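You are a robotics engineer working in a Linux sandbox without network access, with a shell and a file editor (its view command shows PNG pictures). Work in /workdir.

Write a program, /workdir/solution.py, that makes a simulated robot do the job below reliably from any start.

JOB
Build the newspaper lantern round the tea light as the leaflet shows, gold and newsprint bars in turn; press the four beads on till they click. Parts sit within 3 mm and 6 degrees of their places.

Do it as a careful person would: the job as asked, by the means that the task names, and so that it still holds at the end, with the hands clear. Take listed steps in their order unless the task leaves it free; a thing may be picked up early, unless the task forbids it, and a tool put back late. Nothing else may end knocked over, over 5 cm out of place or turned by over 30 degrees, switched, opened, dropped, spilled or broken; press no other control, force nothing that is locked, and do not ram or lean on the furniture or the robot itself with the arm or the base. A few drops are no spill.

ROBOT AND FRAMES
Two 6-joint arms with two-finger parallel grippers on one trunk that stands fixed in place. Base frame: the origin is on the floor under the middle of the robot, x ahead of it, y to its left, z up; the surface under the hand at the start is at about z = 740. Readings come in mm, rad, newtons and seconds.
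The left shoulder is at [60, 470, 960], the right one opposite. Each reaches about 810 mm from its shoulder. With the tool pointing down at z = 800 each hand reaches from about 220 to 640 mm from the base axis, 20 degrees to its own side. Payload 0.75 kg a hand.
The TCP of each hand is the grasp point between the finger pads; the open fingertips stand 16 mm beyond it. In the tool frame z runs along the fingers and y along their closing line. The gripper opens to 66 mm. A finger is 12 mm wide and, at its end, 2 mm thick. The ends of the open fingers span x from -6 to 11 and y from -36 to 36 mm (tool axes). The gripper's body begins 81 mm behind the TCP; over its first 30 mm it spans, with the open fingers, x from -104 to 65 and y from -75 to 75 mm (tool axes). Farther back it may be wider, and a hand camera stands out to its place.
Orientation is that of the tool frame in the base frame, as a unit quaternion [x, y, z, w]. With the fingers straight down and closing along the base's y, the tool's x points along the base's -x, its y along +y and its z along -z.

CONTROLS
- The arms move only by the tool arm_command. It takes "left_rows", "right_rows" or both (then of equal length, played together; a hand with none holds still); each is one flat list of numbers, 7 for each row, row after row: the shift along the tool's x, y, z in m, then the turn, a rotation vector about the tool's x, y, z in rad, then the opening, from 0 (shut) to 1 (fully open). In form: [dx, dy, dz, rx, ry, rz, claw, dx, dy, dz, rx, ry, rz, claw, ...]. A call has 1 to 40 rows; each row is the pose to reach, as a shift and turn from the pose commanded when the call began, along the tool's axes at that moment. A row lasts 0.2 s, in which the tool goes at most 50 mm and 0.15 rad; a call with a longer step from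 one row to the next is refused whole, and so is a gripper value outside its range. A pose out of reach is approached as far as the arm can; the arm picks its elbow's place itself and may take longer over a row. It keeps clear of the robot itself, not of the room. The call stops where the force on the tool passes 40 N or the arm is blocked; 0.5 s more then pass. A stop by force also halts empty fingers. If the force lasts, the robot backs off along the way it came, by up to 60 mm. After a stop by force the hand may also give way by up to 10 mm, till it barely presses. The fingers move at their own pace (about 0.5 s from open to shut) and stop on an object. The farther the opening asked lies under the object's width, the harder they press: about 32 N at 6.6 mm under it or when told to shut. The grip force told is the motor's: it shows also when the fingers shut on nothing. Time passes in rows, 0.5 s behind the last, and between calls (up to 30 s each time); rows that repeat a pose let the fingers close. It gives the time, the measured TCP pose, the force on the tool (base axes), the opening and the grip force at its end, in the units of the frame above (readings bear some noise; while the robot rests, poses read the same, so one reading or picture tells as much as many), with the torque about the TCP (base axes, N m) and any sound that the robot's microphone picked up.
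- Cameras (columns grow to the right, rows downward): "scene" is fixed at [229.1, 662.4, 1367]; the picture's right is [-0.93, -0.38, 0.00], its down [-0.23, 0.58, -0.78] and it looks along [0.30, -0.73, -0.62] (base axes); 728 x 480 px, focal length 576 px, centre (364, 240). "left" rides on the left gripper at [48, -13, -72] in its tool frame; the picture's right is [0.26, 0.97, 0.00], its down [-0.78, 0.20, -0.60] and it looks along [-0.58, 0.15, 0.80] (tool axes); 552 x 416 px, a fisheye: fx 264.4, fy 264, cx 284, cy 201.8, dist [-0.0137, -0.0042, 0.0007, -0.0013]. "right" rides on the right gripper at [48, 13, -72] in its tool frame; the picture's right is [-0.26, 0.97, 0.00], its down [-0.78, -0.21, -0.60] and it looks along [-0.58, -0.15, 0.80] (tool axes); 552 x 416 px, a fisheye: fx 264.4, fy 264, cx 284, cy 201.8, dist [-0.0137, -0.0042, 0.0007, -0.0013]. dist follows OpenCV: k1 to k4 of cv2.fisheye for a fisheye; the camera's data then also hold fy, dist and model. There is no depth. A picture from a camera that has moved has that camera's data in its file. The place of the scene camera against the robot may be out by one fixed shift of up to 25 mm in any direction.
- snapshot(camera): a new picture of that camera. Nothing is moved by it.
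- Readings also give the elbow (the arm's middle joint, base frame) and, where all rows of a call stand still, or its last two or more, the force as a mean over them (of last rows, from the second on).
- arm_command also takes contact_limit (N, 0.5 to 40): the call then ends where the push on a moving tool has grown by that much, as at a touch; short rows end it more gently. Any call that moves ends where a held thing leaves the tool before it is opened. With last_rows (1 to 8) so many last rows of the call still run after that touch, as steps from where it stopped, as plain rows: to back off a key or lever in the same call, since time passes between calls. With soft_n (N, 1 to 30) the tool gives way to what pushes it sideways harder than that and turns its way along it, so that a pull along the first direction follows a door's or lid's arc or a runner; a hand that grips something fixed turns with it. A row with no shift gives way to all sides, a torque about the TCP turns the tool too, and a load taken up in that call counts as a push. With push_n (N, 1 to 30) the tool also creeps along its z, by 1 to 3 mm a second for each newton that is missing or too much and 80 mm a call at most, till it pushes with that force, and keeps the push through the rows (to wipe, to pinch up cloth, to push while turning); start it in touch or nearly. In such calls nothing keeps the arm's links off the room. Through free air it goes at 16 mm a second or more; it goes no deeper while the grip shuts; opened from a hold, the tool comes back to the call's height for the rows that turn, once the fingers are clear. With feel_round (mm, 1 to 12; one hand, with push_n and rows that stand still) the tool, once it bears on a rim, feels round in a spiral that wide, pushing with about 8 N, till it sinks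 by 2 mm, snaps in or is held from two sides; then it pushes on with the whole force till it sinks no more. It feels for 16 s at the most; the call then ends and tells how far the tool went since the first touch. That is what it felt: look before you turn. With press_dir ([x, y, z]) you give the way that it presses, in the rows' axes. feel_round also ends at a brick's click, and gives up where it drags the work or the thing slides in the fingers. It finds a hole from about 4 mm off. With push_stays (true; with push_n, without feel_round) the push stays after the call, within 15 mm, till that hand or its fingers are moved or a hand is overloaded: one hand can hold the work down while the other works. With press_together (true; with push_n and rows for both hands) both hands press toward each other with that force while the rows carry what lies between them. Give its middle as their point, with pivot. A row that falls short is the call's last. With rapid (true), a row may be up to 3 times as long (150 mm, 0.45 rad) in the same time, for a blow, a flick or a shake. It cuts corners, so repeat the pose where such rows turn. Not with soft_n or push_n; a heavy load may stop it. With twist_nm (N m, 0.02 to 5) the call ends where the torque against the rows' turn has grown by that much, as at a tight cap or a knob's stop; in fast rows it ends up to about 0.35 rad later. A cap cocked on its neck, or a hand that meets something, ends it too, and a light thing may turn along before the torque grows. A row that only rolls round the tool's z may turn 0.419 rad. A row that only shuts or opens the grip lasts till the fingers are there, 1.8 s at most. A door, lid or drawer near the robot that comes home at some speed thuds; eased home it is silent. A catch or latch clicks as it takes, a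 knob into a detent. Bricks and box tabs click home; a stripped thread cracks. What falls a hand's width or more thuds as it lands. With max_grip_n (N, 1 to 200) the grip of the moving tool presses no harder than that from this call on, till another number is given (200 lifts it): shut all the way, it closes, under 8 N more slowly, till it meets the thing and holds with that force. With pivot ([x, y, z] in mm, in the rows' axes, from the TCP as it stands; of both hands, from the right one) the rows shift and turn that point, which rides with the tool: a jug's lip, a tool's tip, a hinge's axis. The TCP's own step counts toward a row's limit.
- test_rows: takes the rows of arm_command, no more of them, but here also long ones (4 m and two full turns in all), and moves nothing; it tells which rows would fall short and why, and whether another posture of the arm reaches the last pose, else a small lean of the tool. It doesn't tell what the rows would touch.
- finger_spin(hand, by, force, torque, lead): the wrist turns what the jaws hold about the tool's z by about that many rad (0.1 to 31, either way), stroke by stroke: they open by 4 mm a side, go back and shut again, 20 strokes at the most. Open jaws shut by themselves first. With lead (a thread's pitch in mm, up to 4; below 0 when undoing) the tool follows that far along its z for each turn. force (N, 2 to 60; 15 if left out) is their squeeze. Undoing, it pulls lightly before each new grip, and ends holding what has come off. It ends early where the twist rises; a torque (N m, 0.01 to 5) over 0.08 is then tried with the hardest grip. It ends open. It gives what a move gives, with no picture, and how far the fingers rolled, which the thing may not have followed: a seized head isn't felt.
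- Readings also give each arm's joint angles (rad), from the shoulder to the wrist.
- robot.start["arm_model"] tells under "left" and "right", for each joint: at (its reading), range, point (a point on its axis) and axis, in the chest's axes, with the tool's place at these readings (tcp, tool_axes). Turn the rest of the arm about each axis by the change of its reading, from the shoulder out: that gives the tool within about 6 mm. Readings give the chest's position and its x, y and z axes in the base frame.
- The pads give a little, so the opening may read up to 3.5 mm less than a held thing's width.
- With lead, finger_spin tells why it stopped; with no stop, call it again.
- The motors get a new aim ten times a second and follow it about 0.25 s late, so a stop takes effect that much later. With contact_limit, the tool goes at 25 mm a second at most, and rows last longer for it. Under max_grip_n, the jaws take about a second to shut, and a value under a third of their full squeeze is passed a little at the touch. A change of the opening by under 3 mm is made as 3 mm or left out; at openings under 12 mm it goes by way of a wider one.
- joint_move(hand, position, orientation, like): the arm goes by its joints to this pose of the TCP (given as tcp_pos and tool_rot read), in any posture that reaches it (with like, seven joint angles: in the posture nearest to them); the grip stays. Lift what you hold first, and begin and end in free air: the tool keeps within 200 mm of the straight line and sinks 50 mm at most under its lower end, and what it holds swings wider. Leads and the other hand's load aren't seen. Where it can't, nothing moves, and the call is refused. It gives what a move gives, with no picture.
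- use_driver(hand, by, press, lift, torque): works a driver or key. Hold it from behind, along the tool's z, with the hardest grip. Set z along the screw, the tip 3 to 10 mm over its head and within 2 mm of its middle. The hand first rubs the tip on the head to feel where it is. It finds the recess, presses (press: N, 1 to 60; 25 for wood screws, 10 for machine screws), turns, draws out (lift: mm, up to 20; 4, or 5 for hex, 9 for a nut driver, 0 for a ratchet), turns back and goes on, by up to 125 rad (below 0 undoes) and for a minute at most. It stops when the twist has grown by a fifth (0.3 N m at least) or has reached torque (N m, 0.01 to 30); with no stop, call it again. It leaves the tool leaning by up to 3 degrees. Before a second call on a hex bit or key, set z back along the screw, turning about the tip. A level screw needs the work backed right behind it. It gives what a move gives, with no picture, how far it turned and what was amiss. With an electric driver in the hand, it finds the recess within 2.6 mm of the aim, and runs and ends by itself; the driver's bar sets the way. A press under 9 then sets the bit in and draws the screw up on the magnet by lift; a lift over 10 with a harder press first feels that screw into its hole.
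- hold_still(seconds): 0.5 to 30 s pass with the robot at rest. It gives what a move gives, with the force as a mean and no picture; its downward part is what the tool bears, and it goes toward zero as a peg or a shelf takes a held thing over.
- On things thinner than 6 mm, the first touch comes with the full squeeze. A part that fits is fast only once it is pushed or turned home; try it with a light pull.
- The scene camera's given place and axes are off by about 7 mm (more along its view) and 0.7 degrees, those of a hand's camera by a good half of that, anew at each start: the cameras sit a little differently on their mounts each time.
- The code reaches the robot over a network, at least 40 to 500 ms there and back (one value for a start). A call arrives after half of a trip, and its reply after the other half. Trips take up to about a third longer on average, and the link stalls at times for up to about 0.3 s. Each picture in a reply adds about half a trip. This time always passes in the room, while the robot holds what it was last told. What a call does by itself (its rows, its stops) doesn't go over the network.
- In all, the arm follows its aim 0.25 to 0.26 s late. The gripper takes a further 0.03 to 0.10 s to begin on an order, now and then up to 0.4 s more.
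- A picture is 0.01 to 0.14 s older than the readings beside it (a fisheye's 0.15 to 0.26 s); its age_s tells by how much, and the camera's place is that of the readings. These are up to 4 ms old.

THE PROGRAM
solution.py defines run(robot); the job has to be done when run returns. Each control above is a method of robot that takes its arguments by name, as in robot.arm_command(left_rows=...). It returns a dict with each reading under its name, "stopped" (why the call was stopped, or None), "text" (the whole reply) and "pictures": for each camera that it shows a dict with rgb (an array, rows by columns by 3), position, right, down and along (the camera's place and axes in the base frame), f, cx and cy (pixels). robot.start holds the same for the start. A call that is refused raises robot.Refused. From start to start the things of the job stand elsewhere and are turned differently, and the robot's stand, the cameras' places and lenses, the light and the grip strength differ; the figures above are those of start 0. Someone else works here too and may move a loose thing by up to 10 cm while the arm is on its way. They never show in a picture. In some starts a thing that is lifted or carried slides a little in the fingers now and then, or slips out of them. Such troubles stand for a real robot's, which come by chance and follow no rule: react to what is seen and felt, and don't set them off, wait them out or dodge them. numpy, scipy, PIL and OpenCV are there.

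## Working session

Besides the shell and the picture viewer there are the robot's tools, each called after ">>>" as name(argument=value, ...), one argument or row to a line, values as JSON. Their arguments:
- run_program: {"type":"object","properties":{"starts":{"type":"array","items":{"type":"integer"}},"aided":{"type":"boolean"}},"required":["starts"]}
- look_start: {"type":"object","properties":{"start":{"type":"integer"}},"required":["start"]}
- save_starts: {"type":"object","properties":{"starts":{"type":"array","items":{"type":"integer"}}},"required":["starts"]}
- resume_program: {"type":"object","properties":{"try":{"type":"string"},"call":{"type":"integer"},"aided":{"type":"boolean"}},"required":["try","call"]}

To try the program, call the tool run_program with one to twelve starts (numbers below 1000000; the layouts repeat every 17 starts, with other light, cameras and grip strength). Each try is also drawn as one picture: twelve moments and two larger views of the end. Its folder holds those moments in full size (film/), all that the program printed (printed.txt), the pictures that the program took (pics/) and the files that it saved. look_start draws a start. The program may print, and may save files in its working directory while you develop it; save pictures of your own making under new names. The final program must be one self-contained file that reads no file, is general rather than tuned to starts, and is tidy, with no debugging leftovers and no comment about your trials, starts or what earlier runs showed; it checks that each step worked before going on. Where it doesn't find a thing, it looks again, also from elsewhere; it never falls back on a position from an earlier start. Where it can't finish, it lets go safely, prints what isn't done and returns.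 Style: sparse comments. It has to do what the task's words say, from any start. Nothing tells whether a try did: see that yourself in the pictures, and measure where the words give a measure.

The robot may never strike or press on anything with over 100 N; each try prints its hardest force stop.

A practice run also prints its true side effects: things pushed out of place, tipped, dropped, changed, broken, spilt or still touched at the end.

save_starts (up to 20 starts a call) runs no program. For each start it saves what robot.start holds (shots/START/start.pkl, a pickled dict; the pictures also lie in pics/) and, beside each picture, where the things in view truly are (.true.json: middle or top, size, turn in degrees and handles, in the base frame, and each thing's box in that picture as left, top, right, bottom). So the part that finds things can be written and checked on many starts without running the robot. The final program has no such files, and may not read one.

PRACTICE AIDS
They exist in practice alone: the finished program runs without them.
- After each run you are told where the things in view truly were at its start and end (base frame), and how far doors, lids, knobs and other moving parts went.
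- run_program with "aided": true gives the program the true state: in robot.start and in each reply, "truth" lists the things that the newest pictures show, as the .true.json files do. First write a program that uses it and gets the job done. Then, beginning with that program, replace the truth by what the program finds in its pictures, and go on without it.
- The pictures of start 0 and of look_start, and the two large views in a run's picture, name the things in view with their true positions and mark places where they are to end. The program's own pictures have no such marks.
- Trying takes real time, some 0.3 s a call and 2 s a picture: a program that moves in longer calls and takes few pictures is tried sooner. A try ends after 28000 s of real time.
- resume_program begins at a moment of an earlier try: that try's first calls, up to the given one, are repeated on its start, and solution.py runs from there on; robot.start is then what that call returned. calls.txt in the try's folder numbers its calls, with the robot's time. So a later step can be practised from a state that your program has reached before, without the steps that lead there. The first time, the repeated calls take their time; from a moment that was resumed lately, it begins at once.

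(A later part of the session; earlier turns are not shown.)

```bash
cd /workdir; cat src/k_job.py
```

```text
# ---------------------------------------------------------------- the job

def slot(x, y, z, yaw=0.0):
    return pose(rz(yaw), (x, y, z))


def layer(index):
    z = FOOT_TOP + BAR_HEIGHT * (index + 0.5)
    return [slot(0, s, z) if index % 2 else slot(s, 0, z, np.pi / 2) for s in (SPAN, -SPAN)]


STEPS = ([(LIGHT, [slot(0, 0, FOOT_TOP)])] + [(BARS[i % 2], layer(i)) for i in range(4)]
         + [(CROWN, [slot(0, 0, 78)]), (BEAD, [slot(x, y, 89) for x, y in POSTS])])
LIFTS = (0, 15, 42)
DROP = {kind: 3.5 if kind is BEAD else 0.5 for kind in KINDS}  # how far above its seat a part is let go
PRESSES = ((0, 14), (12, 14), (0, 18), (7, 16))  # opening and force, tried in turn
LEANS = np.array([ry(a) @ rx(b) @ DOWN for a in np.arange(-1, 1.05, 0.1) for b in np.arange(-0.9, 0.95, 0.1)])


def offset(part, seat):
    """How far the part's points are from a seat, sideways and upward, at the most."""
    points = part.kind.bulk[:, :3]
    moves = carry(part.place, points) - np.array([carry(seat @ turn, points) for turn in part.kind.turns])
    moves = moves[np.argmin(np.abs(moves).sum((1, 2)))]
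    if not part.kind.period:
        moves[:, :2] = moves[:, :2].mean(0)
    return np.linalg.norm(moves[:, :2], axis=1).max(), moves[:, 2].max()


def steep(tools):
    """No cost for tool poses that are steep enough for work over the foot, and an infinite one for the others."""
    return np.where((tools[..., 2, 2] < -0.53) & (np.abs(tools[..., 2, 1]) < 0.48), 0, np.inf)


def under_tips(turn, opening):
    """Where in the tool frame the centre of a bead is when the fingertips bear on it from above."""
    if opening:
        return TIP + np.sqrt(BEAD_RADIUS ** 2 - opening ** 2 / 4) * UP
    return TIP - BEAD_RADIUS * turn[2] - (0, np.clip(12 * turn[2, 1], -1.2, 1.2), 0)


def lays(part):
    """Poses in which a held part can be let go on the board, each with a cost."""
    for lean in LEANS:
        place = pose(lean @ part.grasp[:3, :3])
        tilt = min(tilt_of(place), np.pi - tilt_of(place)) if part.kind.period else tilt_of(place)
        if part.kind is BEAD:
            # Let go half tipped, it would roll away.
            cost, height = 8 * (0.5 < tilt < 1.25) + 10 * lean[2, 1] ** 2, min(6.5 + 4 * tilt, 8.7)
        else:
            cost, height = 20 * abs(place[2, 0]) * (part.kind in BARS), -np.min(moved(place, part.kind.bulk) @ [0, 0, 1, -1])
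        for drop in (0, 2, 4, 6):
            yield 6 * tilt + cost + 0.3 * drop, shift(z=height + drop) @ place


def patience(part):
    """The cost up to which a direct way is better than setting the part down for a new grip."""
    return 7 + 6 * part.handled


class Builder(Finder):
    def release_terms(self, part, seat):
        hold = part.kind.hold
        return (hold.widths[1], hold.loose), self.bulk(part), np.linspace(DROP[part.kind] + 1.3, max(POST_TOP + 10 - seat[2, 3], 20), 4)

    def roomiest(self, hand, bead, bulk):
        """The grip on a bead that leaves the most room, never mind its hole, sought ever closer round the best ones."""
        low, high = np.array([(-np.pi, -0.6, -1.2, -3.2, -0.7, 1.5), (np.pi, 0.6, 1.2, 3.2, 0.7, 3)])
        random = np.random.default_rng(bead.misses)
        values = random.uniform(low, high, (2500, 6))
        for spread in (0.1, 0.07, 0.05, 0.03, 0.015, 0):
            turns = Rotation.from_euler('ZXY', values[:, :3]).as_matrix() @ DOWN
            tools = np.array([pose(turn, bead.place[:3, 3] + turn @ (off - TIP)) for turn, off in zip(turns, values[:, 3:])])
            fees = 3.5 + 3 * tilt_of(bead.place) + 0.25 * np.abs(values[:, 3]) - 0.5 * values[:, 5] + values[:, 1] ** 2
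            cost = fees + strain(hand.gauge.joints(tools))
            best = np.argsort(cost)[:400]
            gap = np.min([self.gap(hand, raised(tools[best], rise), ANYHOW.wide, bulk) for rise in LIFTS], 0)
            best = best[np.argsort(cost[best] + 5 * np.maximum(1 - gap / 6, 0) ** 2)[:15]]
            values = np.clip(values[best] + spread * np.minimum(high - low, 3) * random.normal(size=(16, 15, 6)), low, high)
            values = values.reshape(-1, 6)
        cost, at = self.cheapest(hand, tools[best], fees[best], (ANYHOW.wide,), bulk, LIFTS)
        return cost, hand, ANYHOW, inv(bead.place) @ tools[best][at]

    def easiest(self, part, bulk):
        """The easiest way to take a part up, never mind what for: cost, hand, hold, grip."""
        ways = []
        for hand, hold in product(self.hands, part.kind.holds):
            grips = part.kind.turns[:, None] @ hold.grips
            cost, at = self.cheapest(hand, part.place @ grips, hold.fees, (hold.wide,), bulk, LIFTS)
            ways.append((cost, hand, hold, grips[at]))
        if part.kind is BEAD and min(map(first, ways)) > 2.5 + 3 * tilt_of(part.place):
            ways += [self.roomiest(hand, part, bulk) for hand in self.hands]
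        return min(ways, key=first)

    def plans(self, part, seats, bulk):
        """For each seat the best way to take a part, for it or just to set it down anew: cost, hand, hold, grip."""
        kind, hold, plans = part.kind, part.kind.hold, [(np.inf,)] * len(seats)
        grips = kind.turns[:, None] @ hold.grips
        for hand in self.hands:
            take = hold.fees + self.rate(hand, part.place @ grips, (hold.wide,), bulk, LIFTS)
            for k, seat in enumerate(seats):
                tools = (self.foot @ seat @ kind.turns)[:, None] @ hold.grips
                cost, (_, best) = self.cheapest(hand, tools, take.min(0) + steep(tools), *self.release_terms(part, seat))
                plans[k] = min(plans[k], (cost, hand, hold, grips[np.argmin(take[:, best]), best]), key=first)
        if max(map(first, plans)) > patience(part):
            cost, *way = self.easiest(part, bulk)
            plans = [min(plan, (cost + patience(part), *way), key=first) for plan in plans]
        return plans

    def outlook(self, part, spots, seat):
        """Roughly what it will cost to bring a part from each of the spots to a seat."""
        kind, hold, costs = part.kind, part.kind.hold, []
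        for hand in self.hands:
            tools = (self.foot @ seat @ kind.turns)[:, None] @ hold.grips
            give = (steep(tools) + self.rate(hand, tools, *self.release_terms(part, seat))).min(0)
            give = hold.fees + np.minimum(give, 10)
            takes = steep(spots[0] @ kind.turns[:, None] @ hold.grips).min(0)
            for k in np.argsort(give + takes)[:14 if kind is BEAD else 6]:
                tools = spots[:, None] @ kind.turns @ hold.grips[k]
                costs.append(give[k] + (steep(tools) + strain(hand.gauge.joints(tools))).min(1))
        return np.minimum(np.min(costs, 0), 30)

    def confirm(self, part, hand):
        """Looks whether a loose part still lies where it did, refines its pose, and tells how sure that is; 1 is sure."""
        kind, view, turn = part.kind, self.look(hand), part.place[:3, :3]
        spread = (5, 5, 0.8) if kind is BEAD else (3, 3, 0.2, 0.003, 0.003, 0.1 if kind.period else 0.003)
        fit = self.fit(part, [view], spread, (12, 5, 4), pose(turn.T))
        if fit.cover > 0.55 and fit.count > 8:
            part.place = fit.place
            return 1
        if kind is BEAD:
            return fit.cover
        score, place = lay(kind, [view], spot_of(part.place), (roll_of(part.place),))
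        log('  confirm', round(score, 2), twist(place))
        if score > kind.clear:
            part.place = place if kind.period else pose(turn, place[:3, 3])
        return score / kind.clear

    def pick(self, part, cost, hand, hold, grip):
        log('=====', part.kind.name, round(cost, 1), hand.name, 9 if hold is ANYHOW else part.kind.holds.index(hold), twist(part.place), twist(grip @ shift(*TIP) @ pose(DOWN)))
        kind, hover = part.kind, raised(part.place @ grip, LIFTS[-1])
        roomy = min(self.gap(hand, hover[None], width, self.bulk())[0] for width in (GAPE, 44)) > 12
        self.travel(hand, hover, GAPE if roomy else hold.wide)
        if self.confirm(part, hand) < 1 and not part.steady:
            self.lose(part, 'is not where it was')
        part.steady = False
        if roomy:
            hand.grip(hold.wide)
        for _ in range(4):
            rise = hand.settle(part.place @ grip, TIP, (1.5, 0.9, 1.3), 3)
            self.check(hand)
            if kind is not BEAD and rise < 3.5:
                part.place = shift(z=rise) @ part.place
            sure = self.confirm(part, hand)
            miss = twist(shift(*-TIP) @ inv(hand.tool) @ part.place @ grip @ shift(*TIP))
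            x, _, depth = TIP - carry(inv(hand.tool), part.place[:3, 3])
            within = np.abs(miss[:3]).max() < 4.5 and (kind is not BEAD or (abs(x) < 4.5 and depth > 0.4))
            if rise > 5 or (within and np.all(np.abs(miss[:3]) < (2.5, 1.6, 2.2))):
                break
        log('  there', x, depth, sure)
        if not within or (sure < 0.2 and rise):
            part.misses += 1
            self.lose(part, 'could not be reached')
        # A bead that is only just between the fingertips would shoot away from a firm grip.
        force = 7 if hold is ANYHOW else 200
        hand.grip(0, force)
        if hand.stopped:
            hand.grip(0, force)
        log('  shut', hand.width, miss * [1, 1, 1, 57, 57, 57])
        if not hold.widths[0] < hand.width < hold.widths[1] + (hold is BY_RODS) * 6:
            part.misses += 1
            hand.grip(max(hold.wide, hand.width + 8))
            self.lose(part, 'was not caught')
        grasp = shift(*TIP) @ untwist(miss * [1, 0, 1, 0, 1, 0]) @ shift(*-TIP) @ inv(grip)
        if kind in BARS and hand.width < BY_RODS.widths[1]:
            # The pads have turned it flat against them.
            grasp[:3, :3] = swing(grasp[:3, 1], [0, np.sign(grasp[1, 1]), 0]) @ grasp[:3, :3]
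        hand.take(part, hold, grasp)
        hand.line(raised(shift(z=5) @ hand.tool, LIFTS[-1] - 5), 15)
        self.check(hand)
        self.draw_back()

    def choose(self, kind, free):
        """A part for one of the free seats, such that the other parts suit the seats still to come, and its plan."""
        seats = free + [seat for other, later in STEPS for seat in later if other is kind and seat[2, 3] > free[0][2, 3]]
        loose = [part for part in self.parts if part.kind is kind and part.seat is None]
        for squeeze in (0, 1.5, 3) if loose else ():
            plans = [self.plans(part, seats, self.bulk() - (0, 0, 0, squeeze)) for part in loose]
            costs = np.array([[min(plan[0], 100) + 2 * part.misses for plan in row] for part, row in zip(loose, plans)])
            pairs = zip(*linear_sum_assignment(np.where(np.arange(len(seats)) < len(free), costs - 200, 0.9 * costs)))
            cost, i, j = min((costs[i, j], i, j) for i, j in pairs if j < len(free))
            if cost < 100:
                loose[i].goal = seats[j]
                return loose[i], plans[i][j]
        if loose:
            self.lose(loose[0], 'is out of reach')
        raise Trouble(f'no {kind.name} is to be seen')

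    def fetch(self, kind, free):
        """Takes up a part for one of the free seats and tells with which hand."""
        part, plan = self.choose(kind, free)
        while awkward(part) and not part.studied:
            self.study(part)
            part, plan = self.choose(kind, free)
        self.pick(part, *plan)
        return part.hand

    def clear_the_back(self):
        """Brings forward a part that the lantern would later keep the hands from."""
        for part in self.parts:
            x, y = part.place[:2, 3]
            if x > 0 and beyond_foot(x, y) < 100 and not part.handled and part.misses < 4 and part.kind is not LIGHT:
                index = max(k for k, (kind, _) in enumerate(STEPS) if kind is part.kind)
                built = [moved(seat, kind.bulk) for kind, seats in STEPS[:index + 1] for seat in seats]
                plan = self.easiest(part, self.bulk() - (0, 0, 0, 1))
                if self.easiest(part, np.vstack([self.bulk()] + built))[0] > plan[0] + 1.5:
                    if not part.studied:
                        self.study(part)
                        return self.clear_the_back()
                    part.goal = min(STEPS[index][1], key=lambda seat: -y * seat[1, 3])
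                    self.pick(part, *plan)
                    self.set_down(part.hand)

    def inspect(self, hand):
        """Shows a held bead to the cameras till they have found its hole."""
        bead, watcher, centre = hand.load, self.other(hand), np.array([-105, 0, 130.0])
        turns = np.array([rz(a) @ ry(b) @ DOWN for a in np.arange(24) * TAU / 24 for b in np.arange(-1.5, 1.6, 0.25)])
        fit = self.fit(bead, [self.look(hand)], (2, 0.5, 2), (8,), inv(bead.grasp))
        bead.place, signs = fit.place, 0.6 * fit.hole_signs(hand.tool[:3, :3])
        tools = np.array([pose(turn, centre - turn @ bead.grasp[:3, 3]) for turn in turns])
        expected, between_pads = -bead.grasp[:3, 2], np.abs(NORMALS[:, 1]) < 0.7
        for way in sorted((ry(a)[:, 2] for a in (0, -0.8, -1.65, 0.9)), key=lambda way: -way @ expected):
            if np.max(signs * between_pads) < 0.16:
                fees = 12 * (1 - turns @ way @ unit((-0.3, watcher.side, 0.1)))
                self.travel(hand, tools[self.cheapest(hand, tools, fees, (hand.width,), self.bulk(), (0,), 40)[1]])
                facing = sphere(300) @ hand.tool[:3, :3] @ way
                self.vantage([watcher], centre[None], sphere(300)[facing > 0.7], (140, 170, 200), 8 * (1 - facing[facing > 0.7]))
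                signs += self.fit(bead, [self.look(watcher)], (4, 4, 4), (14,)).hole_signs(hand.tool[:3, :3])
        hole = hole_from(signs * between_pads)
        log('  hole in tool', hole, 'expected', expected)
        # A hole that shows nowhere is under a pad.
        bead.grasp[:3, :3] = swing(-UP, (0, 1, 0) if hole is None else hole)

    def set_down(self, hand):
        """Lays the held part on a free spot of the board, as nearly upright as the arm can."""
        part, bulk = hand.load, self.bulk()
        kind, loose = part.kind, part.hold.loose
        fees, places = (np.array(a) for a in zip(*lays(part)))
        gap = ground_gap(shift(y=170) @ places @ inv(part.grasp), loose, np.inf)
        fees = fees + np.where(gap > 1, 3 * np.maximum(1 - gap / 6, 0) ** 2, np.inf)
        best = np.argsort(fees)[:5]
        spots = np.array([slot(x, y, 0, a) for x in range(-120, 81, 25) for y in range(-225, 226, 25)
                          for a in np.arange(12) * TAU / 12
                          if beyond_foot(x, y) > 25 and beyond_board(x, y) < (-55 if kind is BEAD else 0)])
        room = load_gap(spots @ places[best[0]], kind.bulk, bulk)
        spots, room = spots[room > 6], room[room > 6]
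        tipped = kind is BEAD and tilt_of(places[best[0]]) > 0.7
        rest = places[best[0]] if tipped else pose(rz(yaw_of(places[best[0]])), kind.under * UP)
        extra = (6 * np.maximum(1 - room / 40, 0) ** 2 + self.outlook(part, spots @ rest, part.goal)
                 + np.linalg.norm((spots - part.place)[:, :2, 3], axis=1) / 300)
        tools = spots[:, None] @ places[best] @ inv(part.grasp)
        cost, at = self.cheapest(hand, tools, extra[:, None] + fees[best], (hand.width, loose), bulk, LIFTS)
        log('  set down', round(cost, 1), twist(tools[at] @ part.grasp))
        if cost == np.inf:
            raise Trouble(f'there is no room to set a {kind.name} down')
        self.travel(hand, shift(z=35) @ tools[at])
        self.look(hand)
        hand.settle(tools[at], part.grasp[:3, 3], (4, 4, 2), 2)
        self.check(hand)
        part.handled += 1
        hand.let_go()
        self.release(hand, max(loose, hand.width + 7), 45)
        self.lose(part, 'was set down')

    def release(self, hand, opening, rise):
        hand.grip(opening)
        hand.line(raised(hand.tool, rise), 12)
        self.check(hand)

    def measure(self, hand):
        """Finds the foot and the held part in new pictures of both hands."""
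        part, views = hand.load, [self.look(h) for h in self.hands]
        others = self.bodies() + [(BOARD, pose())]
        foot = Fit([(view, FOOT, view.blockers + others) for view in views], self.foot,
                   (0.6, 0.6, 0.2, 0.001, 0.001, 0.008), (4, 4), prior=pose())
        if foot.cover < 0.25 and sum(len(edges.points) for edges in foot.edges) > 40:
            raise Trouble('the foot does not stand between its pegs')
        self.foot = foot.place
        fits, near, far = [], (14, 7, 4, 4), (35, 20, 10, 4, 4)
        for reaches, x, z in ((near, 0, 0), (near, 0, 6), (near, 0, -6), (near, 8, 0), (near, -8, 0), (far, 0, 0)):
            fits.append(self.fit(part, views, (3, 0.8, 3, 0.03, 0.12, 0.025), reaches, inv(part.grasp) @ shift(*TIP), (x, 0, z)))
            if fits[-1].cover > 0.75:
                break
        fit = max(fits, key=lambda fit: fit.cover * fit.count)
        if fit.cover < 0.45:
            part.misses += 1
            raise Trouble(f'a {part.kind.name} is not as it should be in the fingers')
        part.place = fit.place
        log('  foot', twist(self.foot) * [1, 1, 1, 57, 57, 57], 'part', twist(part.place) * [1, 1, 1, 57, 57, 57])

    def watch(self, hand, tools):
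        """Brings the other hand to watch the held part at the first of these tool poses, from a new side each time."""
        part, watcher = hand.load, self.other(hand)
        points = carry(tools[0] @ part.grasp, part.kind.skin[::6])
        sight = unit(carry(tools[0], hand.mount[:3, 3]) - points.mean(0))
        # Outlines show best against the board.
        behind = points[:, None] - AROUND * points[:, None, 2:] / AROUND[:, 2:]
        fees = 3 * (AROUND @ sight) ** 2 + 4 * np.mean(beyond_board(*behind.T[:2]) > -10, 1) * (part.kind is not BEAD)
        fees += sum(2 * np.maximum(AROUND @ side, 0) ** 8 for side in part.sides)
        self.vantage([watcher], points, AROUND, (170, 200, 240), fees, [hand.gauge.exact_joints(tool) for tool in tools])
        part.sides.append(unit(carry(watcher.tool, watcher.mount[:3, 3]) - points.mean(0)))

    def thread(self, hand, seat):
        """Brings the held part over its seat and lowers it until the posts, or the ring, have taken it."""
        part, kind = hand.load, hand.load.kind
        touch, above = (z + kind.under - seat[2, 3] for z in (kind.mouth, POST_TOP + 14))
        # A bead that misses its post turns in the fingers, so it gets one short try.
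        tries, hover, depth, near = (1, 3, 5.5, 0.6) if kind is BEAD else (3, 4, 10, 1.2 if kind is LIGHT else 0.8)

        def goal(rise):
            return shift(z=rise) @ self.foot @ seat @ inv(part.grasp)

        self.travel(hand, goal(above))
        for _ in range(tries):
            self.watch(hand, [goal(rise) for rise in (touch, 0, above + 15)])
            if part.place[2, 3] > seat[2, 3] + touch + 25:
                hand.line(goal(touch + 14), 12)
                self.check(hand)
            self.measure(hand)
            for _ in range(3):
                hand.settle(goal(touch + hover), part.grasp[:3, 3], (near, near, 1.5), 3, 16)
                self.check(hand)
                aimed = goal(0)  # DEV
                self.measure(hand)
                log('  offset', offset(part, self.foot @ seat), 'moved', (goal(0) - aimed)[:3, 3])
                if offset(part, self.foot @ seat)[0] < 2.2:
                    break
            start, end = goal(touch + hover), goal(max(touch - depth, -1))
            hand.follow(hand.run_up(start, 16) + hand.straight(start, end, 2.5))
            self.check(hand)
            for stirs in range(3):
                self.measure(hand)
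                aside, up = offset(part, self.foot @ seat)
                log('  entered', aside, up, touch)
                if aside < 6.5 and up < touch - min(2.5, touch / 3):
                    return up
                if aside > 4 or stirs == 2:
                    break
                # It has stuck on the tip of a post.
                hand.stir(part.grasp[:3, 3], (self.foot @ seat - part.place)[:2, 3])
                self.check(hand)
            hand.line(shift(z=depth + 7) @ hand.tool, 5)
            self.check(hand)
        part.misses += 1
        raise Trouble(f'a {kind.name} does not go into its place')

    def put(self, hand, seat, up):
        """Lowers a part that is so far up its posts and lets it go."""
        part = hand.load
        if up > DROP[part.kind] + 2.5:
            hand.line(shift(z=DROP[part.kind] - up) @ hand.tool, 6)
            self.check(hand)
        hand.leave_in(seat)
        self.release(hand, part.kind.hold.loose, POST_TOP + 14 + part.kind.under - seat[2, 3])

    def secure(self, part):
        """Looks whether a part that was let go sits in its seat, and pushes it home if need be."""
        hand, seat, kind = part.giver, self.foot @ part.seat, part.kind
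        level = min(seat @ kind.turns, key=lambda place: np.abs(place - part.place)[:3, :3].sum())
        rises = np.arange(0, np.clip((part.place - seat)[2, 3] + 2, 1, POST_TOP + 5 - seat[2, 3]), 7)
        for closer in (False, True):
            views, fits = list(self.close_views(seat)) if closer else [self.look(h) for h in self.hands], []
            for rise in rises:
                part.place = shift(z=rise) @ level
                fits.append(self.fit(part, views, (1.5, 1.5, 4, 0.03, 0.06, 0.03), (10, 4, 4)))
            fit = max(fits, key=lambda fit: fit.cover * fit.count)
            if fit.cover > 0.4 and fit.count > (8 if kind is BEAD else 20):
                break
        if fit.cover > 0.25:
            part.place = fit.place
        aside, up = offset(part, seat)
        log('  placed', aside, up)
        if fit.cover <= 0.25 or aside > 4.5:
            self.lose(part, 'did not stay in its place')
        if up > (4 if kind.period else 6.5):
            tool = part.place @ inv(part.grasp)
            self.travel(hand, shift(z=POST_TOP + 25 - seat[2, 3]) @ tool, kind.hold.loose)
            hand.settle(tool, TIP, (1.5, 1.2, 2), 2)
            self.check(hand)
            hand.grip(0)
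            hand.take(part, part.hold, part.grasp)
            if kind is not BEAD:
                self.put(hand, part.seat, up)
        else:
            if kind is BEAD and not part.clicked:
                self.press(part, *PRESSES[part.presses % len(PRESSES)])
            part.done = part.clicked or kind is not BEAD
        if not part.done:
            raise Trouble(f'a {kind.name} is not home')

    def press(self, bead, opening, force):
        """Presses a bead home with the fingertips, shut or nearly so and set along the way that the arm yields."""
        centre, leans, plans = carry(self.foot @ bead.seat, 1.7 * UP), np.arange(-0.6, 0.61, 0.05), []
        for hand in self.hands:
            x, y, _ = centre - carry(inv(hand.gauge.site), (60, hand.side * 470, 0))
            turns = [rz(np.arctan2(y, x) + a) @ rx(lean) @ DOWN for a in (-np.pi / 2, np.pi / 2) for lean in leans]
            tools = np.array([pose(turn, centre) @ shift(*-under_tips(turn, opening)) for turn in turns])
            cost, at = self.cheapest(hand, tools, 6 * np.tile(leans, 2) ** 2, (12,), self.bulk(bead), (-3, 15))
            plans.append((cost, hand, tools[at]))
        _, hand, tool = min(plans, key=first)
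        point, bead.presses = carry(inv(tool), centre), bead.presses + 1
        self.travel(hand, raised(tool, 25))
        self.look(hand)
        hand.opening, hand.clicked = opening, False
        hand.line(raised(tool, 13), 8)
        for _ in range(3):
            hand.settle(raised(tool, 4.5), point, (1, 0.5, 1.3), 5)
            self.check(hand)
            fit = self.fit(bead, [self.look(hand)], (1, 1, 1), (6,))
            miss = np.clip((carry(inv(hand.tool), fit.place[:3, 3]) - point)[1], -3, 3)
            log('  centred', miss, carry(inv(hand.tool), fit.place[:3, 3]) - point, carry(inv(hand.tool), centre) - point)
            if fit.cover < 0.55 or abs(miss) < 0.7:
                break
            tool = tool @ shift(y=(carry(inv(tool), fit.place[:3, 3]) - point)[1])
        hand.line(tool, 1.5)
        # Each joint is led by just what a straight push asks of it, so that the tips don't roll the bead.
        start, per_newton = hand.aim, -hand.slopes(point)[2] / 1000 / STIFFNESS
        hand.send([start + share * force * per_newton for share in (0.2, 0.4, 0.6, 0.8, 1, 1, 1, 0.5, 0)])
        log('  press', opening, force, hand.name, 'lean', tool[2, 1], hand.clicked, carry(hand.tool, point) - centre)
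        bead.clicked, hand.opening = hand.clicked, opening and BEAD.hold.loose
        hand.line(raised(tool, 25), 12)
        self.check(hand)

    def advance(self, kind, seats):
        """Does the next thing toward having parts of a kind in all these seats."""
        hand = next((hand for hand in self.hands if hand.load), None)
        seated = [part for part in self.parts if part.seat is not None and not part.hand]
        free = [seat for seat in seats if not any(part.seat is seat for part in seated)]
        waiting = [part for part in seated if not part.done and (part.presses < 3 or not free)]
        if waiting and not hand:
            return self.secure(min(waiting, key=lambda part: part.presses))
        hand = hand or self.fetch(kind, free)
        part, part.seat = hand.load, None
        if part.kind is not kind:
            return self.set_down(hand)
        if kind is BEAD:
            self.inspect(hand)
        tools = self.foot @ np.array(free)[:, None] @ kind.turns @ inv(part.grasp)
        fees = steep(tools) + [[seat is not part.goal] for seat in free]
        cost, (k, turn) = self.cheapest(hand, tools, fees, *self.release_terms(part, free[0]))
        log('  release cost', round(cost, 1), free[k] is part.goal)
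        ill_held = part.hold is ANYHOW or hand.width > kind.hold.widths[1] or part.misses > 1 + 2 * part.handled
        if ill_held or cost > (2 + 0.7 * part.handled if kind is BEAD else patience(part) + 3):
            return self.set_down(hand)
        part.goal, hand.clicked = free[k], False
        self.put(hand, part.goal, self.thread(hand, part.goal @ kind.turns[turn]))

    def draw_back(self):
        """Lifts the hands, and what they hold, clear of the work."""
        for hand in self.hands:
            lowest = np.min(hand.load.bulk @ [0, 0, 1, -1]) if hand.load else carry(hand.tool, TIP)[2]
            rise = (POST_TOP + 15 if beyond_foot(*hand.tool[:2, 3]) < 10 else 35) - lowest
            if rise > 8:
                hand.line(shift(z=rise + 5) @ hand.tool, 10)
                self.check(hand)

    def done(self, seat):
        return any(part.seat is seat and part.done for part in self.parts)

    def build(self):
        for kind, seats in STEPS:
            troubles = []
            while not all(self.done(seat) for seat in seats):
                try:
                    self.draw_back()
                    wanting = not any(part.kind is kind and not part.done for part in self.parts)
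                    if self.lost and (self.stale or wanting) and len(self.free_hands()) == 2:
                        self.survey()
                    if kind is LIGHT and len(self.free_hands()) == 2:
                        self.clear_the_back()
                    self.advance(kind, seats)
                except Trouble as trouble:
                    log('TROUBLE', trouble)
                    troubles.append(trouble)
                    if len(troubles) > 10 + 4 * len(seats):
                        raise

    def leave(self):
        """Sets down what is still held and takes the hands away."""
        steps = [self.draw_back] + [partial(self.set_down, hand) for hand in self.hands if hand.load]
        for step in steps + [partial(self.park, hand) for hand in self.hands]:
            with suppress(Trouble, self.robot.Refused):
                step()


def run(robot):
    builder = Builder(robot)
    try:
        for hand in builder.hands:
            builder.calibrate(hand)
            builder.locate(hand)
        builder.build()
    except (Trouble, robot.Refused) as trouble:
        missing = [kind.name for kind, seats in STEPS for seat in seats if not builder.done(seat)]
        print(f'Stopped because {trouble}. Not in place: {", ".join(missing)}.')
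    builder.leave()
```

```bash
cd /workdir; cat src/a_base.py src/e_arm.py src/g_kinds.py
```

```text
"""Builds the newspaper lantern: tea light, four layers of bars, crown, four beads.

The hand cameras do all the seeing: outlines of solid models are fitted to their pictures, which
tells where the parts are and how far each arm truly is from its readings. Units are mm and rad.
"""
import re
import time
from contextlib import suppress
from functools import partial
from itertools import product
from operator import itemgetter

import cv2
import numpy as np
from scipy.ndimage import gaussian_filter1d
from scipy.optimize import linear_sum_assignment
from scipy.spatial import ConvexHull, cKDTree
from scipy.spatial.distance import cdist
from scipy.spatial.transform import Rotation

TAU = 2 * np.pi
UP = np.array([0.0, 0.0, 1.0])
first = itemgetter(0)
log = print  # DEV


# ---------------------------------------------------------------- rigid motions

def rot(vector):
    return Rotation.from_rotvec(vector).as_matrix()


def rotvec(matrix):
    return Rotation.from_matrix(matrix[:3, :3]).as_rotvec()


def rx(a):
    c, s = np.cos(a), np.sin(a)
    return np.array([[1, 0, 0], [0, c, -s], [0, s, c]])


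def ry(a):
    c, s = np.cos(a), np.sin(a)
    return np.array([[c, 0, s], [0, 1, 0], [-s, 0, c]])


def rz(a):
    c, s = np.cos(a), np.sin(a)
    return np.array([[c, -s, 0], [s, c, 0], [0, 0, 1]])


def pose(turn=None, place=(0, 0, 0)):
    m = np.eye(4)
    if turn is not None:
        m[:3, :3] = turn
    m[:3, 3] = place
    return m


def shift(x=0.0, y=0.0, z=0.0):
    return pose(None, (x, y, z))


def inv(m):
    return pose(m[:3, :3].T, -m[:3, :3].T @ m[:3, 3])


def carry(m, points):
    return np.asarray(points, float) @ m[:3, :3].T + m[:3, 3]


def twist(m):
    return np.r_[m[:3, 3], rotvec(m)]


def untwist(t):
    return pose(rot(t[3:]), t[:3])


def unit(v):
    v = np.asarray(v, float)
    return v / np.maximum(np.linalg.norm(v, axis=-1, keepdims=True), 1e-12)


def swing(a, b):
    """The least turn that takes direction a to direction b."""
    axis = np.cross(a, b)
    if np.linalg.norm(axis) < 1e-9:
        axis = np.cross(a, np.roll(a, 1) + [0.3, 0, 0])
    return rot(unit(axis) * np.arccos(np.clip(np.dot(unit(a), unit(b)), -1, 1)))


def yaw_of(m):
    return np.arctan2(m[1, 0], m[0, 0])


def roll_of(m):
    return np.arctan2(m[2, 1], m[2, 2])


def tilt_of(m):
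    return np.arccos(np.clip(m[2, 2], -1, 1))


def wrap(angle, period=TAU):
    return (angle + period / 2) % period - period / 2


# ---------------------------------------------------------------- arms

UPPER_ARM, ELBOW_BEND, FOREARM, HAND = 305.85, 0.196, 300.0, 199.7
LOWEST = np.array([-2.9, -1.7, 0.55, -2.9, 0.3, -2.9])
HIGHEST = np.array([2.9, 1.15, 2.9, 2.9, 2.1, 2.9])
DOWN = ry(np.pi)
GAPE = 66.0
# How far the command must lead each joint against friction and sag: when it falls and when it rises.
LEADS = np.array([[-2.5, -54, -13, -2, -3, -2], [2.5, -6, -1, 2, 3, 2]]) / 1000
LEAST_RUN = np.array([0.45, 1.3, 1.1, 0.9, 0.9, 0.9]) / 1000  # for each mm of a run-up
STIFFNESS = np.array([200, 200, 200, 60, 60, 20])  # N m per rad


def forward(side, q):
    """The tool's pose in the base frame. side is 1 for the left arm and -1 for the right."""
    turret = rz(-side * q[0])
    forearm = turret @ ry(q[1] + q[2])
    tool = forearm @ rz(-side * q[3]) @ ry(q[4]) @ rz(-side * q[5])
    wrist = (60, side * 470, 960) + UPPER_ARM * turret @ ry(q[1] + ELBOW_BEND)[:, 2] + FOREARM * forearm[:, 2]
    return pose(tool, wrist + HAND * tool[:, 2])


def backward(side, tools):
    """Joint angles for one pose or many, elbow up; a pose out of reach gives a straight elbow."""
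    x, y, z = np.moveaxis(tools[..., :3, 3] - HAND * tools[..., :3, 2] - (60, side * 470, 960), -1, 0)
    heading, out = np.arctan2(y, x), np.hypot(x, y)
    bend = np.arccos(np.clip((out ** 2 + z ** 2 - UPPER_ARM ** 2 - FOREARM ** 2) / (2 * UPPER_ARM * FOREARM), -1, 1))
    lean = np.arctan2(out, z) - np.arctan2(FOREARM * np.sin(bend), UPPER_ARM + FOREARM * np.cos(bend))
    ch, sh, c, s = (a[..., None] for a in (np.cos(heading), np.sin(heading), np.cos(lean + bend), np.sin(lean + bend)))
    ahead = ch * tools[..., 0, :3] + sh * tools[..., 1, :3]
    across = ch * tools[..., 1, :3] - sh * tools[..., 0, :3]
    under, along = c * ahead - s * tools[..., 2, :3], s * ahead + c * tools[..., 2, :3]
    return np.stack([-side * heading, lean - ELBOW_BEND, bend + ELBOW_BEND,
                     -side * np.arctan2(across[..., 2], under[..., 2]), np.arccos(np.clip(along[..., 2], -1, 1)),
                     -side * np.arctan2(along[..., 1], -along[..., 0])], -1)


def slopes_of(function, values):
    """How a pose changes, in its own frame, with each of the values it depends on."""
    back = inv(function(values))
    return np.array([twist(back @ function(values + step)) for step in np.eye(len(values)) * 1e-5]).T / 1e-5


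def between(a, b, share):
    return pose(a[:3, :3] @ rot(share * rotvec(inv(a) @ b)), a[:3, 3] + share * (b[:3, 3] - a[:3, 3]))


def raised(tools, rise):
    """Tool poses drawn back as steeply as the slot between the fingers allows."""
    across, tools = tools[..., :3, 1], tools.copy()
    tools[..., :3, 3] += rise * unit(UP - across * across[..., 2:])
    return tools


class Gauge:
    """Kalman filter for an arm's errors: its stand, joint zeros, tool, and a rest that fades as the arm moves."""

    REST = np.square([1.0, 1.0, 1.0, 0.005, 0.005, 0.005])

    def __init__(self, side, site):
        self.side, self.site, self.anchor = side, site, np.zeros(6)
        self.errors = np.zeros(24)
        self.spread = np.diag(np.r_[np.square([25, 25, 8, 0.01, 0.01, 0.1, 0.02, 0.02, 0.03, 0.05, 0.05, 0.05,
                                               1.5, 1.5, 1.5, 0.008, 0.008, 0.008]), self.REST])

    @property
    def base(self):
        return untwist(self.errors[:6]) @ inv(self.site)

    def fade(self, q):
        return np.exp(-np.linalg.norm((q - self.anchor) * [2, 2, 2, 1, 1, 0.7]))

    def tool(self, q, errors=None):
        """The true tool pose in the site frame at these joint readings."""
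        e = self.errors if errors is None else errors
        return (untwist(e[:6]) @ inv(self.site) @ forward(self.side, q + e[6:12])
                @ untwist(e[12:18] + self.fade(q) * e[18:]))

    def joints(self, tools, rest=0.0):
        e = self.errors
        return backward(self.side, inv(self.base) @ tools @ inv(untwist(e[12:18] + rest * e[18:]))) - e[6:12]

    def exact_joints(self, tool):
        return self.joints(tool, self.fade(self.joints(tool)))

    def doubt(self, q):
        """Moves the filter to these readings and gives the spread of the tool's pose there."""
        keep = np.r_[np.ones(18), np.full(6, self.fade(q))]
        self.errors, self.anchor = self.errors * keep, q
        self.spread = self.spread * np.outer(keep, keep) + np.diag(np.r_[np.zeros(18), self.REST * (1.03 - keep[-1] ** 2)])
        slopes = slopes_of(lambda e: self.tool(q, e), self.errors)
        return slopes @ self.spread @ slopes.T

    def learn(self, q, tool, spread):
        """Takes in the pose and spread that a picture gave, starting from doubt(q)."""
        slopes = slopes_of(lambda e: self.tool(q, e), self.errors)
        before = slopes @ self.spread @ slopes.T
        gain = self.spread @ slopes.T @ np.linalg.inv(before)
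        for _ in range(3):
            self.errors = self.errors + gain @ twist(inv(self.tool(q)) @ tool)
        self.spread = self.spread - gain @ (before - spread) @ gain.T


class Hand:
    """An arm with its gripper and camera. Poses are true ones, in the site frame."""

    def __init__(self, robot, name):
        self.robot, self.name, self.side = robot, name, 1 if name == 'left' else -1
        self.gauge, self.opening, self.clicked = Gauge(self.side, pose()), GAPE, False
        self.read(robot.start)
        self.mount = self.told_mount = inv(forward(self.side, self.q)) @ camera_of(robot.start['pictures'][name])
        self.aim, self.trim, self.tried, self.synced, self.load = self.q, np.zeros(6), 0, False, None

    def read(self, reply):
        self.stopped = reply['stopped'] or ('the arm fell short' if 'out of reach' in reply['text'] else None)
        self.width = reply[self.name + '_width']
        self.listen(reply)
        told = pose(Rotation.from_quat(reply[self.name + '_tool_rot']).as_matrix(), reply[self.name + '_tcp_pos'])
        q = np.delete(reply[self.name + '_joint angles'], 2)
        weights = np.array([0.01, 0.01, 0.01, 1, 1, 1])
        slopes = slopes_of(lambda j: forward(self.side, j), q) * weights[:, None]
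        rest = twist(inv(forward(self.side, q)) @ told) * weights
        self.q = q + np.linalg.solve(slopes.T @ slopes + np.eye(6), slopes.T @ rest)
        if self.stopped:
            self.aim, self.synced = self.q, False

    def listen(self, reply):
        self.clicked |= bool(re.search('heard.*(snap|click)', reply['text']))

    @property
    def tool(self):
        return self.gauge.tool(self.q)

    def snapshot(self):
        time.sleep(0.4)  # a picture is older than its readings, so the arms must have been at rest that long
        self.listen(reply := self.robot.snapshot(camera=self.name))
        picture = reply['pictures'][self.name]
        self.q = backward(self.side, camera_of(picture) @ inv(self.told_mount))
        return picture

    def take(self, part, hold, grasp):
        self.load, part.hand, part.hold, part.grasp = part, self, hold, grasp

    def let_go(self):
        part, self.load = self.load, None
        part.rest, part.hand = part.place, None

    def leave_in(self, seat):
        self.load.seat, self.load.giver, self.load.clicked = seat, self, self.clicked
        self.let_go()

    def sync(self):
        if not self.synced:
            self.jump(self.aim)

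    def jump(self, q):
        """Goes to joint readings by an absolute move, after which the commanded pose is known."""
        goal, self.aim, self.synced = forward(self.side, q), q, True
        self.read(self.robot.joint_move(hand=self.name, position=goal[:3, 3].tolist(),
                                        orientation=Rotation.from_matrix(goal[:3, :3]).as_quat().tolist(),
                                        like=np.insert(q, 2, 0).tolist()))

    def send(self, aims, **limits):
        """Plays commanded joint angles as rows; False if the robot stopped on the way."""
        goals, last = [], forward(self.side, self.aim)
        for aim in aims:
            goal = forward(self.side, aim)
            step = twist(inv(last) @ goal)
            count = int(max(np.linalg.norm(step[:3]) / 48, np.linalg.norm(step[3:]) / 0.145)) + 1
            goals += [between(last, goal, (i + 1) / count) for i in range(count)]
            last = goal
        for start in range(0, len(goals), 40):
            back, batch = inv(forward(self.side, self.aim)), goals[start:start + 40]
            rows = [np.r_[twist(back @ goal) / [1000, 1000, 1000, 1, 1, 1], self.opening / GAPE] for goal in batch]
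            self.aim = backward(self.side, batch[-1])
            self.read(self.robot.arm_command(**{self.name + '_rows': np.round(rows, 7).ravel().tolist()}, **limits))
            if self.stopped:
                return False
        return True

    def follow(self, path):
        """Takes the joint readings along a path, leading each joint by its friction."""
        aims, last, aim = [], self.q, self.aim
        for q in path:
            moving = np.abs(q - last) > 0.001
            aim = np.where(moving, q + self.trim + np.where(q > last, LEADS[1], LEADS[0]), aim)
            last = np.where(moving, q, last)
            aims.append(aim)
        return self.send(aims)

    def straight(self, start, goal, step):
        move = twist(inv(start) @ goal)
        count = int(max(np.linalg.norm(move[:3]), 300 * np.linalg.norm(move[3:])) / step) + 1
        return [self.gauge.exact_joints(between(start, goal, (i + 1) / count)) for i in range(count)]

    def line(self, goal, step):
        self.follow(self.straight(self.tool, goal, step))

    def run_up(self, goal, length):
        """Joint readings for coming down to a pose such that each joint slides, and always from the same side."""
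        q, above = self.gauge.exact_joints(goal), raised(goal, length)
        away = self.gauge.exact_joints(above) - q
        away = np.where(away < -0.001, -1, 1) * np.maximum(np.abs(away), length * LEAST_RUN)
        away[1] = -abs(away[1])
        return self.straight(self.tool, above, 20)[:-1] + [q + away * share for share in (1, 1, 0.75, 0.5, 0.3, 0.13, 0)]

    def settle(self, goal, point, within, tries, length=9):
        """Comes down to a pose, again and again if need be, and learns by how much to aim off.

        If something holds the tool up, it stays just above that, and tells how far above the pose.
        """
        level, high, sunk, rise = unit(goal[:3, 1] * [1, 1, 0]), np.inf, 0.0, 0.0
        for attempt in range(tries + 1):
            if (attempt == tries and not rise) or not self.follow(self.run_up(goal, length)):
                break
            miss = carry(self.tool, point) - carry(goal, point)
            log('    settle', miss)
            # Much of a small miss is chance, so the misses at one place are averaged.
            self.tried, gross = self.tried + 1, np.clip(miss, -4, 4)
            step = -gross / (self.tried + 1.7) - 0.5 * (gross - np.clip(gross, -1.6, 1.6))
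            step[2] = -gross[2] * (0.5 if attempt else 0.7)
            if miss[2] > max(within[2], high - 0.25) and not rise:
                rise, step[2], goal = miss[2] + 0.4, -sunk, shift(z=miss[2] + 0.4) @ goal
                log('    held up', rise)
            self.trim += self.steps_for(step, point)
            high, sunk = miss[2] if miss[2] > within[2] else np.inf, sunk + step[2]
            if np.all(np.abs([miss @ np.cross(level, UP), miss @ level, miss[2]]) < within):
                break
        return rise

    def slopes(self, point):
        """How a point of the tool moves, and how the tool turns, in the site's axes with each joint."""
        slopes = slopes_of(lambda q: self.gauge.tool(q) @ shift(*point), self.q)
        return np.vstack([self.tool[:3, :3] @ slopes[:3], self.tool[:3, :3] @ slopes[3:]])

    def steps_for(self, move, point):
        slopes = self.slopes(point) * np.array([1, 1, 1, 100, 100, 100])[:, None]
        return np.linalg.solve(slopes.T @ slopes + 400 * np.eye(6), slopes.T @ np.r_[move, 0, 0, 0])

    def stir(self, point, toward):
        """Circles a point of the tool about a spot beside it, by the wrist alone, whose joints give way most easily."""
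        per_mm = np.linalg.pinv(self.slopes(point)[:2, 3:5], 0.2)
        sizes = np.r_[np.linspace(1.4, 2.6, 7), np.linspace(2.6, 0, 13)]
        self.send([self.aim + np.r_[0, 0, 0, per_mm @ (toward + size * rz(k * TAU / 8)[:2, 0]), 0] for k, size in enumerate(sizes)])

    def grip(self, opening, force=200):
        self.opening = float(np.clip(opening, 0, GAPE))
        self.send([self.aim], max_grip_n=force)


def camera_of(picture):
    axes = Rotation.from_matrix(np.c_[picture['right'], picture['down'], picture['along']]).as_matrix()
    return pose(axes, picture['position'])


# ---------------------------------------------------------------- the parts

def sphere(count):
    """Directions spread evenly all round."""
    z, a = 1 - (2 * np.arange(count) + 1) / count, np.arange(count) * 2.39996
    return np.c_[np.sqrt(1 - z * z) * np.cos(a), np.sqrt(1 - z * z) * np.sin(a), z]


def grip_at(x, depth, tilt, heading=0.0):
    """The tool's pose on a part, with the lower corner of the fingertips at that depth."""
    return pose(rz(heading) @ ry(tilt) @ DOWN, (x, 0, depth + 4.9 * abs(np.sin(tilt)))) @ shift(*-TIP)


class Hold:
    """A way to hold parts.

    widths: the least and the most that the gripper reads in it; wide, loose: the openings to come down over a
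    part and to let it go; grips: tool poses on the part, each with its cost.
    """

    def __init__(self, widths, wide, loose, grips):
        self.widths, self.wide, self.loose = widths, wide, loose
        self.grips, self.fees = (np.array(a) for a in zip(*grips))


class Kind:
    """What all parts of one sort share.

    period: the turn after which it looks the same, 0 if it is round; under: from its origin down to its underside;
    mouth: the height at which it meets its place; clear: the agreement with pictures that leaves no doubt;
    holds: the first is for building, the others only for setting it down elsewhere.
    """

    def __init__(self, name, count, shape, bulk, period, under, mouth, clear, holds):
        self.name, self.count, self.shape, self.bulk, self.period = name, count, shape, bulk, period
        self.under, self.mouth, self.clear, self.holds, self.hold = under, mouth, clear, holds, holds[0]
        self.turns = np.array([pose(rz(a)) for a in np.arange(0, TAU - 0.01, period or TAU / 24)])
        if period:
            self.turns = np.vstack([self.turns, self.turns @ pose(rx(np.pi))])
        self.holes = [solid for solid in shape if solid.stuff == HOLE]
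        many = np.repeat(bulk, 100 // len(bulk) + 1, 0)
        ways = sphere(len(many))[np.arange(len(many)) * 37 % len(many)]
        skin, halo = many[:, :3] + 0.75 * many[:, 3:] * ways, many[:, :3] + (many[:, 3:] + 11) * unit(ways * (1, 1, 0))
        halo = halo[(cdist(halo, bulk[:, :3]) - bulk[:, 3]).min(1) > 8]
        self.skin, self.probes = skin, np.vstack([skin, halo])
        self.signs = np.r_[np.full(len(skin), 1 / len(skin)), np.full(len(halo), -0.6 / len(halo))]


TILTS = np.arange(-1, 0.65, 0.1)
EYES = balls([circle(6.5, 8, x, 0, z) for x in (-SPAN, SPAN) for z in (-3.5, 3.5)], 3.5)


def between_eyes(grips):
    """Those of the grips on a bar in which the shut fingers keep clear of its eyes."""
    gaps = gripper_gap(np.array([grip for grip, _ in grips]), 5, EYES)
    return [(grip, fee + 4 * max(1 - gap / 9, 0) ** 2) for (grip, fee), gap in zip(grips, gaps) if gap > 2.5]


BY_RODS = Hold((3, 6), 19, 12,
               between_eyes([(grip_at(x, depth, tilt), (x / 22) ** 2 + (tilt / 0.6) ** 2 + (depth + 5))
                             for depth in (-5, -2.5) for x in (-18, -9, 0, 9, 18) for tilt in TILTS]))
ASKEW = Hold((3, 13.5), 24, 22,
             between_eyes([(pose(rx(side * roll)) @ grip_at(x, -4.5, tilt), (x / 22) ** 2 + (tilt / 0.6) ** 2 + fee)
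                           for roll, fee in ((0, 0), (0.25, 0.5), (0.5, 2), (1.05, 0), (1.2, 0.5), (1.35, 2), (1.55, 6))
                           for side in (-1, 1) for x in (-14, 0, 14) for tilt in TILTS[2::2]]))
BY_EYE = Hold((15, 22), 33, 28,
              [(grip_at(x, -4.5, tilt, heading), 1 + (heading / 0.8) ** 2 + (tilt / 0.6) ** 2)
               for x in (-SPAN, SPAN) for heading in np.arange(-0.9, 1, 0.3) for tilt in TILTS[2::2]])


def bar_kind(name, stuff):
    shape = ([Cylinder((x, 0, -6.7), (x, 0, 6.7), EYE_RADIUS, stuff) for x in (-SPAN, SPAN)]
             + [Cylinder((-33, 0, z), (33, 0, z), 2.95, stuff, rims=False) for z in (-3.3, 3.3)]
             + [Spot((x, 0, 6.7 * side), side * UP, 3.4) for x in (-SPAN, SPAN) for side in (-1, 1)])
    bulk = np.vstack([EYES, balls([np.linspace((-30, 0, z), (30, 0, z), 11) for z in (-3.5, 3.5)], 3.5)])
    return Kind(name, 4, shape, bulk, np.pi, 7, POST_TOP, 0.62, (BY_RODS, ASKEW, BY_EYE))


GOLD_BAR, NEWS_BAR = bar_kind('gold bar', GOLD), bar_kind('newsprint bar', NEWS)
BARS = (GOLD_BAR, NEWS_BAR)
CROWN = Kind('crown', 1,
             [Cylinder((x, y, -4), (x, y, 4), EYE_RADIUS, GOLD) for x, y in POSTS]
             + [Cylinder((*p * 0.58, 0), (*p * 0.85, 0), 3, GOLD, rims=False) for p in POSTS]
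             + hoop(32.5, 4, -2, RED) + hoop(32.5, 4, 2, RED),
             np.vstack([balls([circle(6, 8, *p) for p in POSTS], 4), balls([circle(32.5, 40, z=z) for z in (-2, 2)], 2),
                        balls([(*p * s, 0) for p in POSTS for s in (0.64, 0.72, 0.8)], 3)]),
             np.pi / 2, 4, POST_TOP, 0.4,
             [Hold((1.5, 5.5), 18, 10,
                   [(pose(rz(a)) @ grip_at(32.5, -3.3, tilt, heading), (a / 0.5) ** 2 + (tilt / 0.4) ** 2)
                    for a in (-0.35, 0, 0.35) for heading in (-np.pi / 2, np.pi / 2) for tilt in TILTS[2::2]])])
LIGHT = Kind('tea light', 1,
             [Cylinder((0, 0, 0), (0, 0, 18), 19, WHITE), Cylinder((0, 0, 18), (0, 0, 34), 3, GOLD, rims=False)],
             balls([circle(15, 16, z=4), circle(15, 16, z=14), circle(8, 8, z=14), (0, 0, 24), (0, 0, 32)], 4),
             0, 0, FOOT_TOP + 4.5, 0.55,
             [Hold((32, 39), 51, 44, [(grip_at(0, 7, tilt), (tilt / 0.5) ** 2) for tilt in TILTS[1:]])])
BY_SIDES = Hold((12, 19), 28, 23,
                [(pose(ry(tilt) @ DOWN) @ shift(-TIP[0], 0, -13), min((tilt / 0.7) ** 2, 3 * abs(tilt)) + 1.4 * (tilt > 1.1))
                 for tilt in np.arange(-3.15, 3.1, 0.15)])
ANYHOW = Hold((12, 19), 24, 23, [(pose(), 2.5)])
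BEAD = Kind('bead', 4, [Ball((0, 0, 0), BEAD_RADIUS, GREEN)], balls([(0, 0, 0)], BEAD_RADIUS),
            0, 7, POST_TOP, 0.44, [BY_SIDES])
KINDS = (CROWN, LIGHT, NEWS_BAR, GOLD_BAR, BEAD)


class Part:
    def __init__(self, kind):
        self.kind, self.rest, self.views, self.sides = kind, pose(), [], []
        self.hand = self.hold = self.grasp = self.goal = self.seat = self.giver = None
        self.handled = self.misses = self.presses = 0
        self.studied = self.plain = self.steady = self.clicked = self.done = False

    @property
    def place(self):
        return self.hand.tool @ self.grasp if self.hand else self.rest

    @place.setter
    def place(self, place):
        self.rest = place
        if self.hand:
            self.grasp = inv(self.hand.tool) @ place

    @property
    def body(self):
        return self.kind.shape, self.place

    @property
    def bulk(self):
        return moved(self.place, self.kind.bulk)
```

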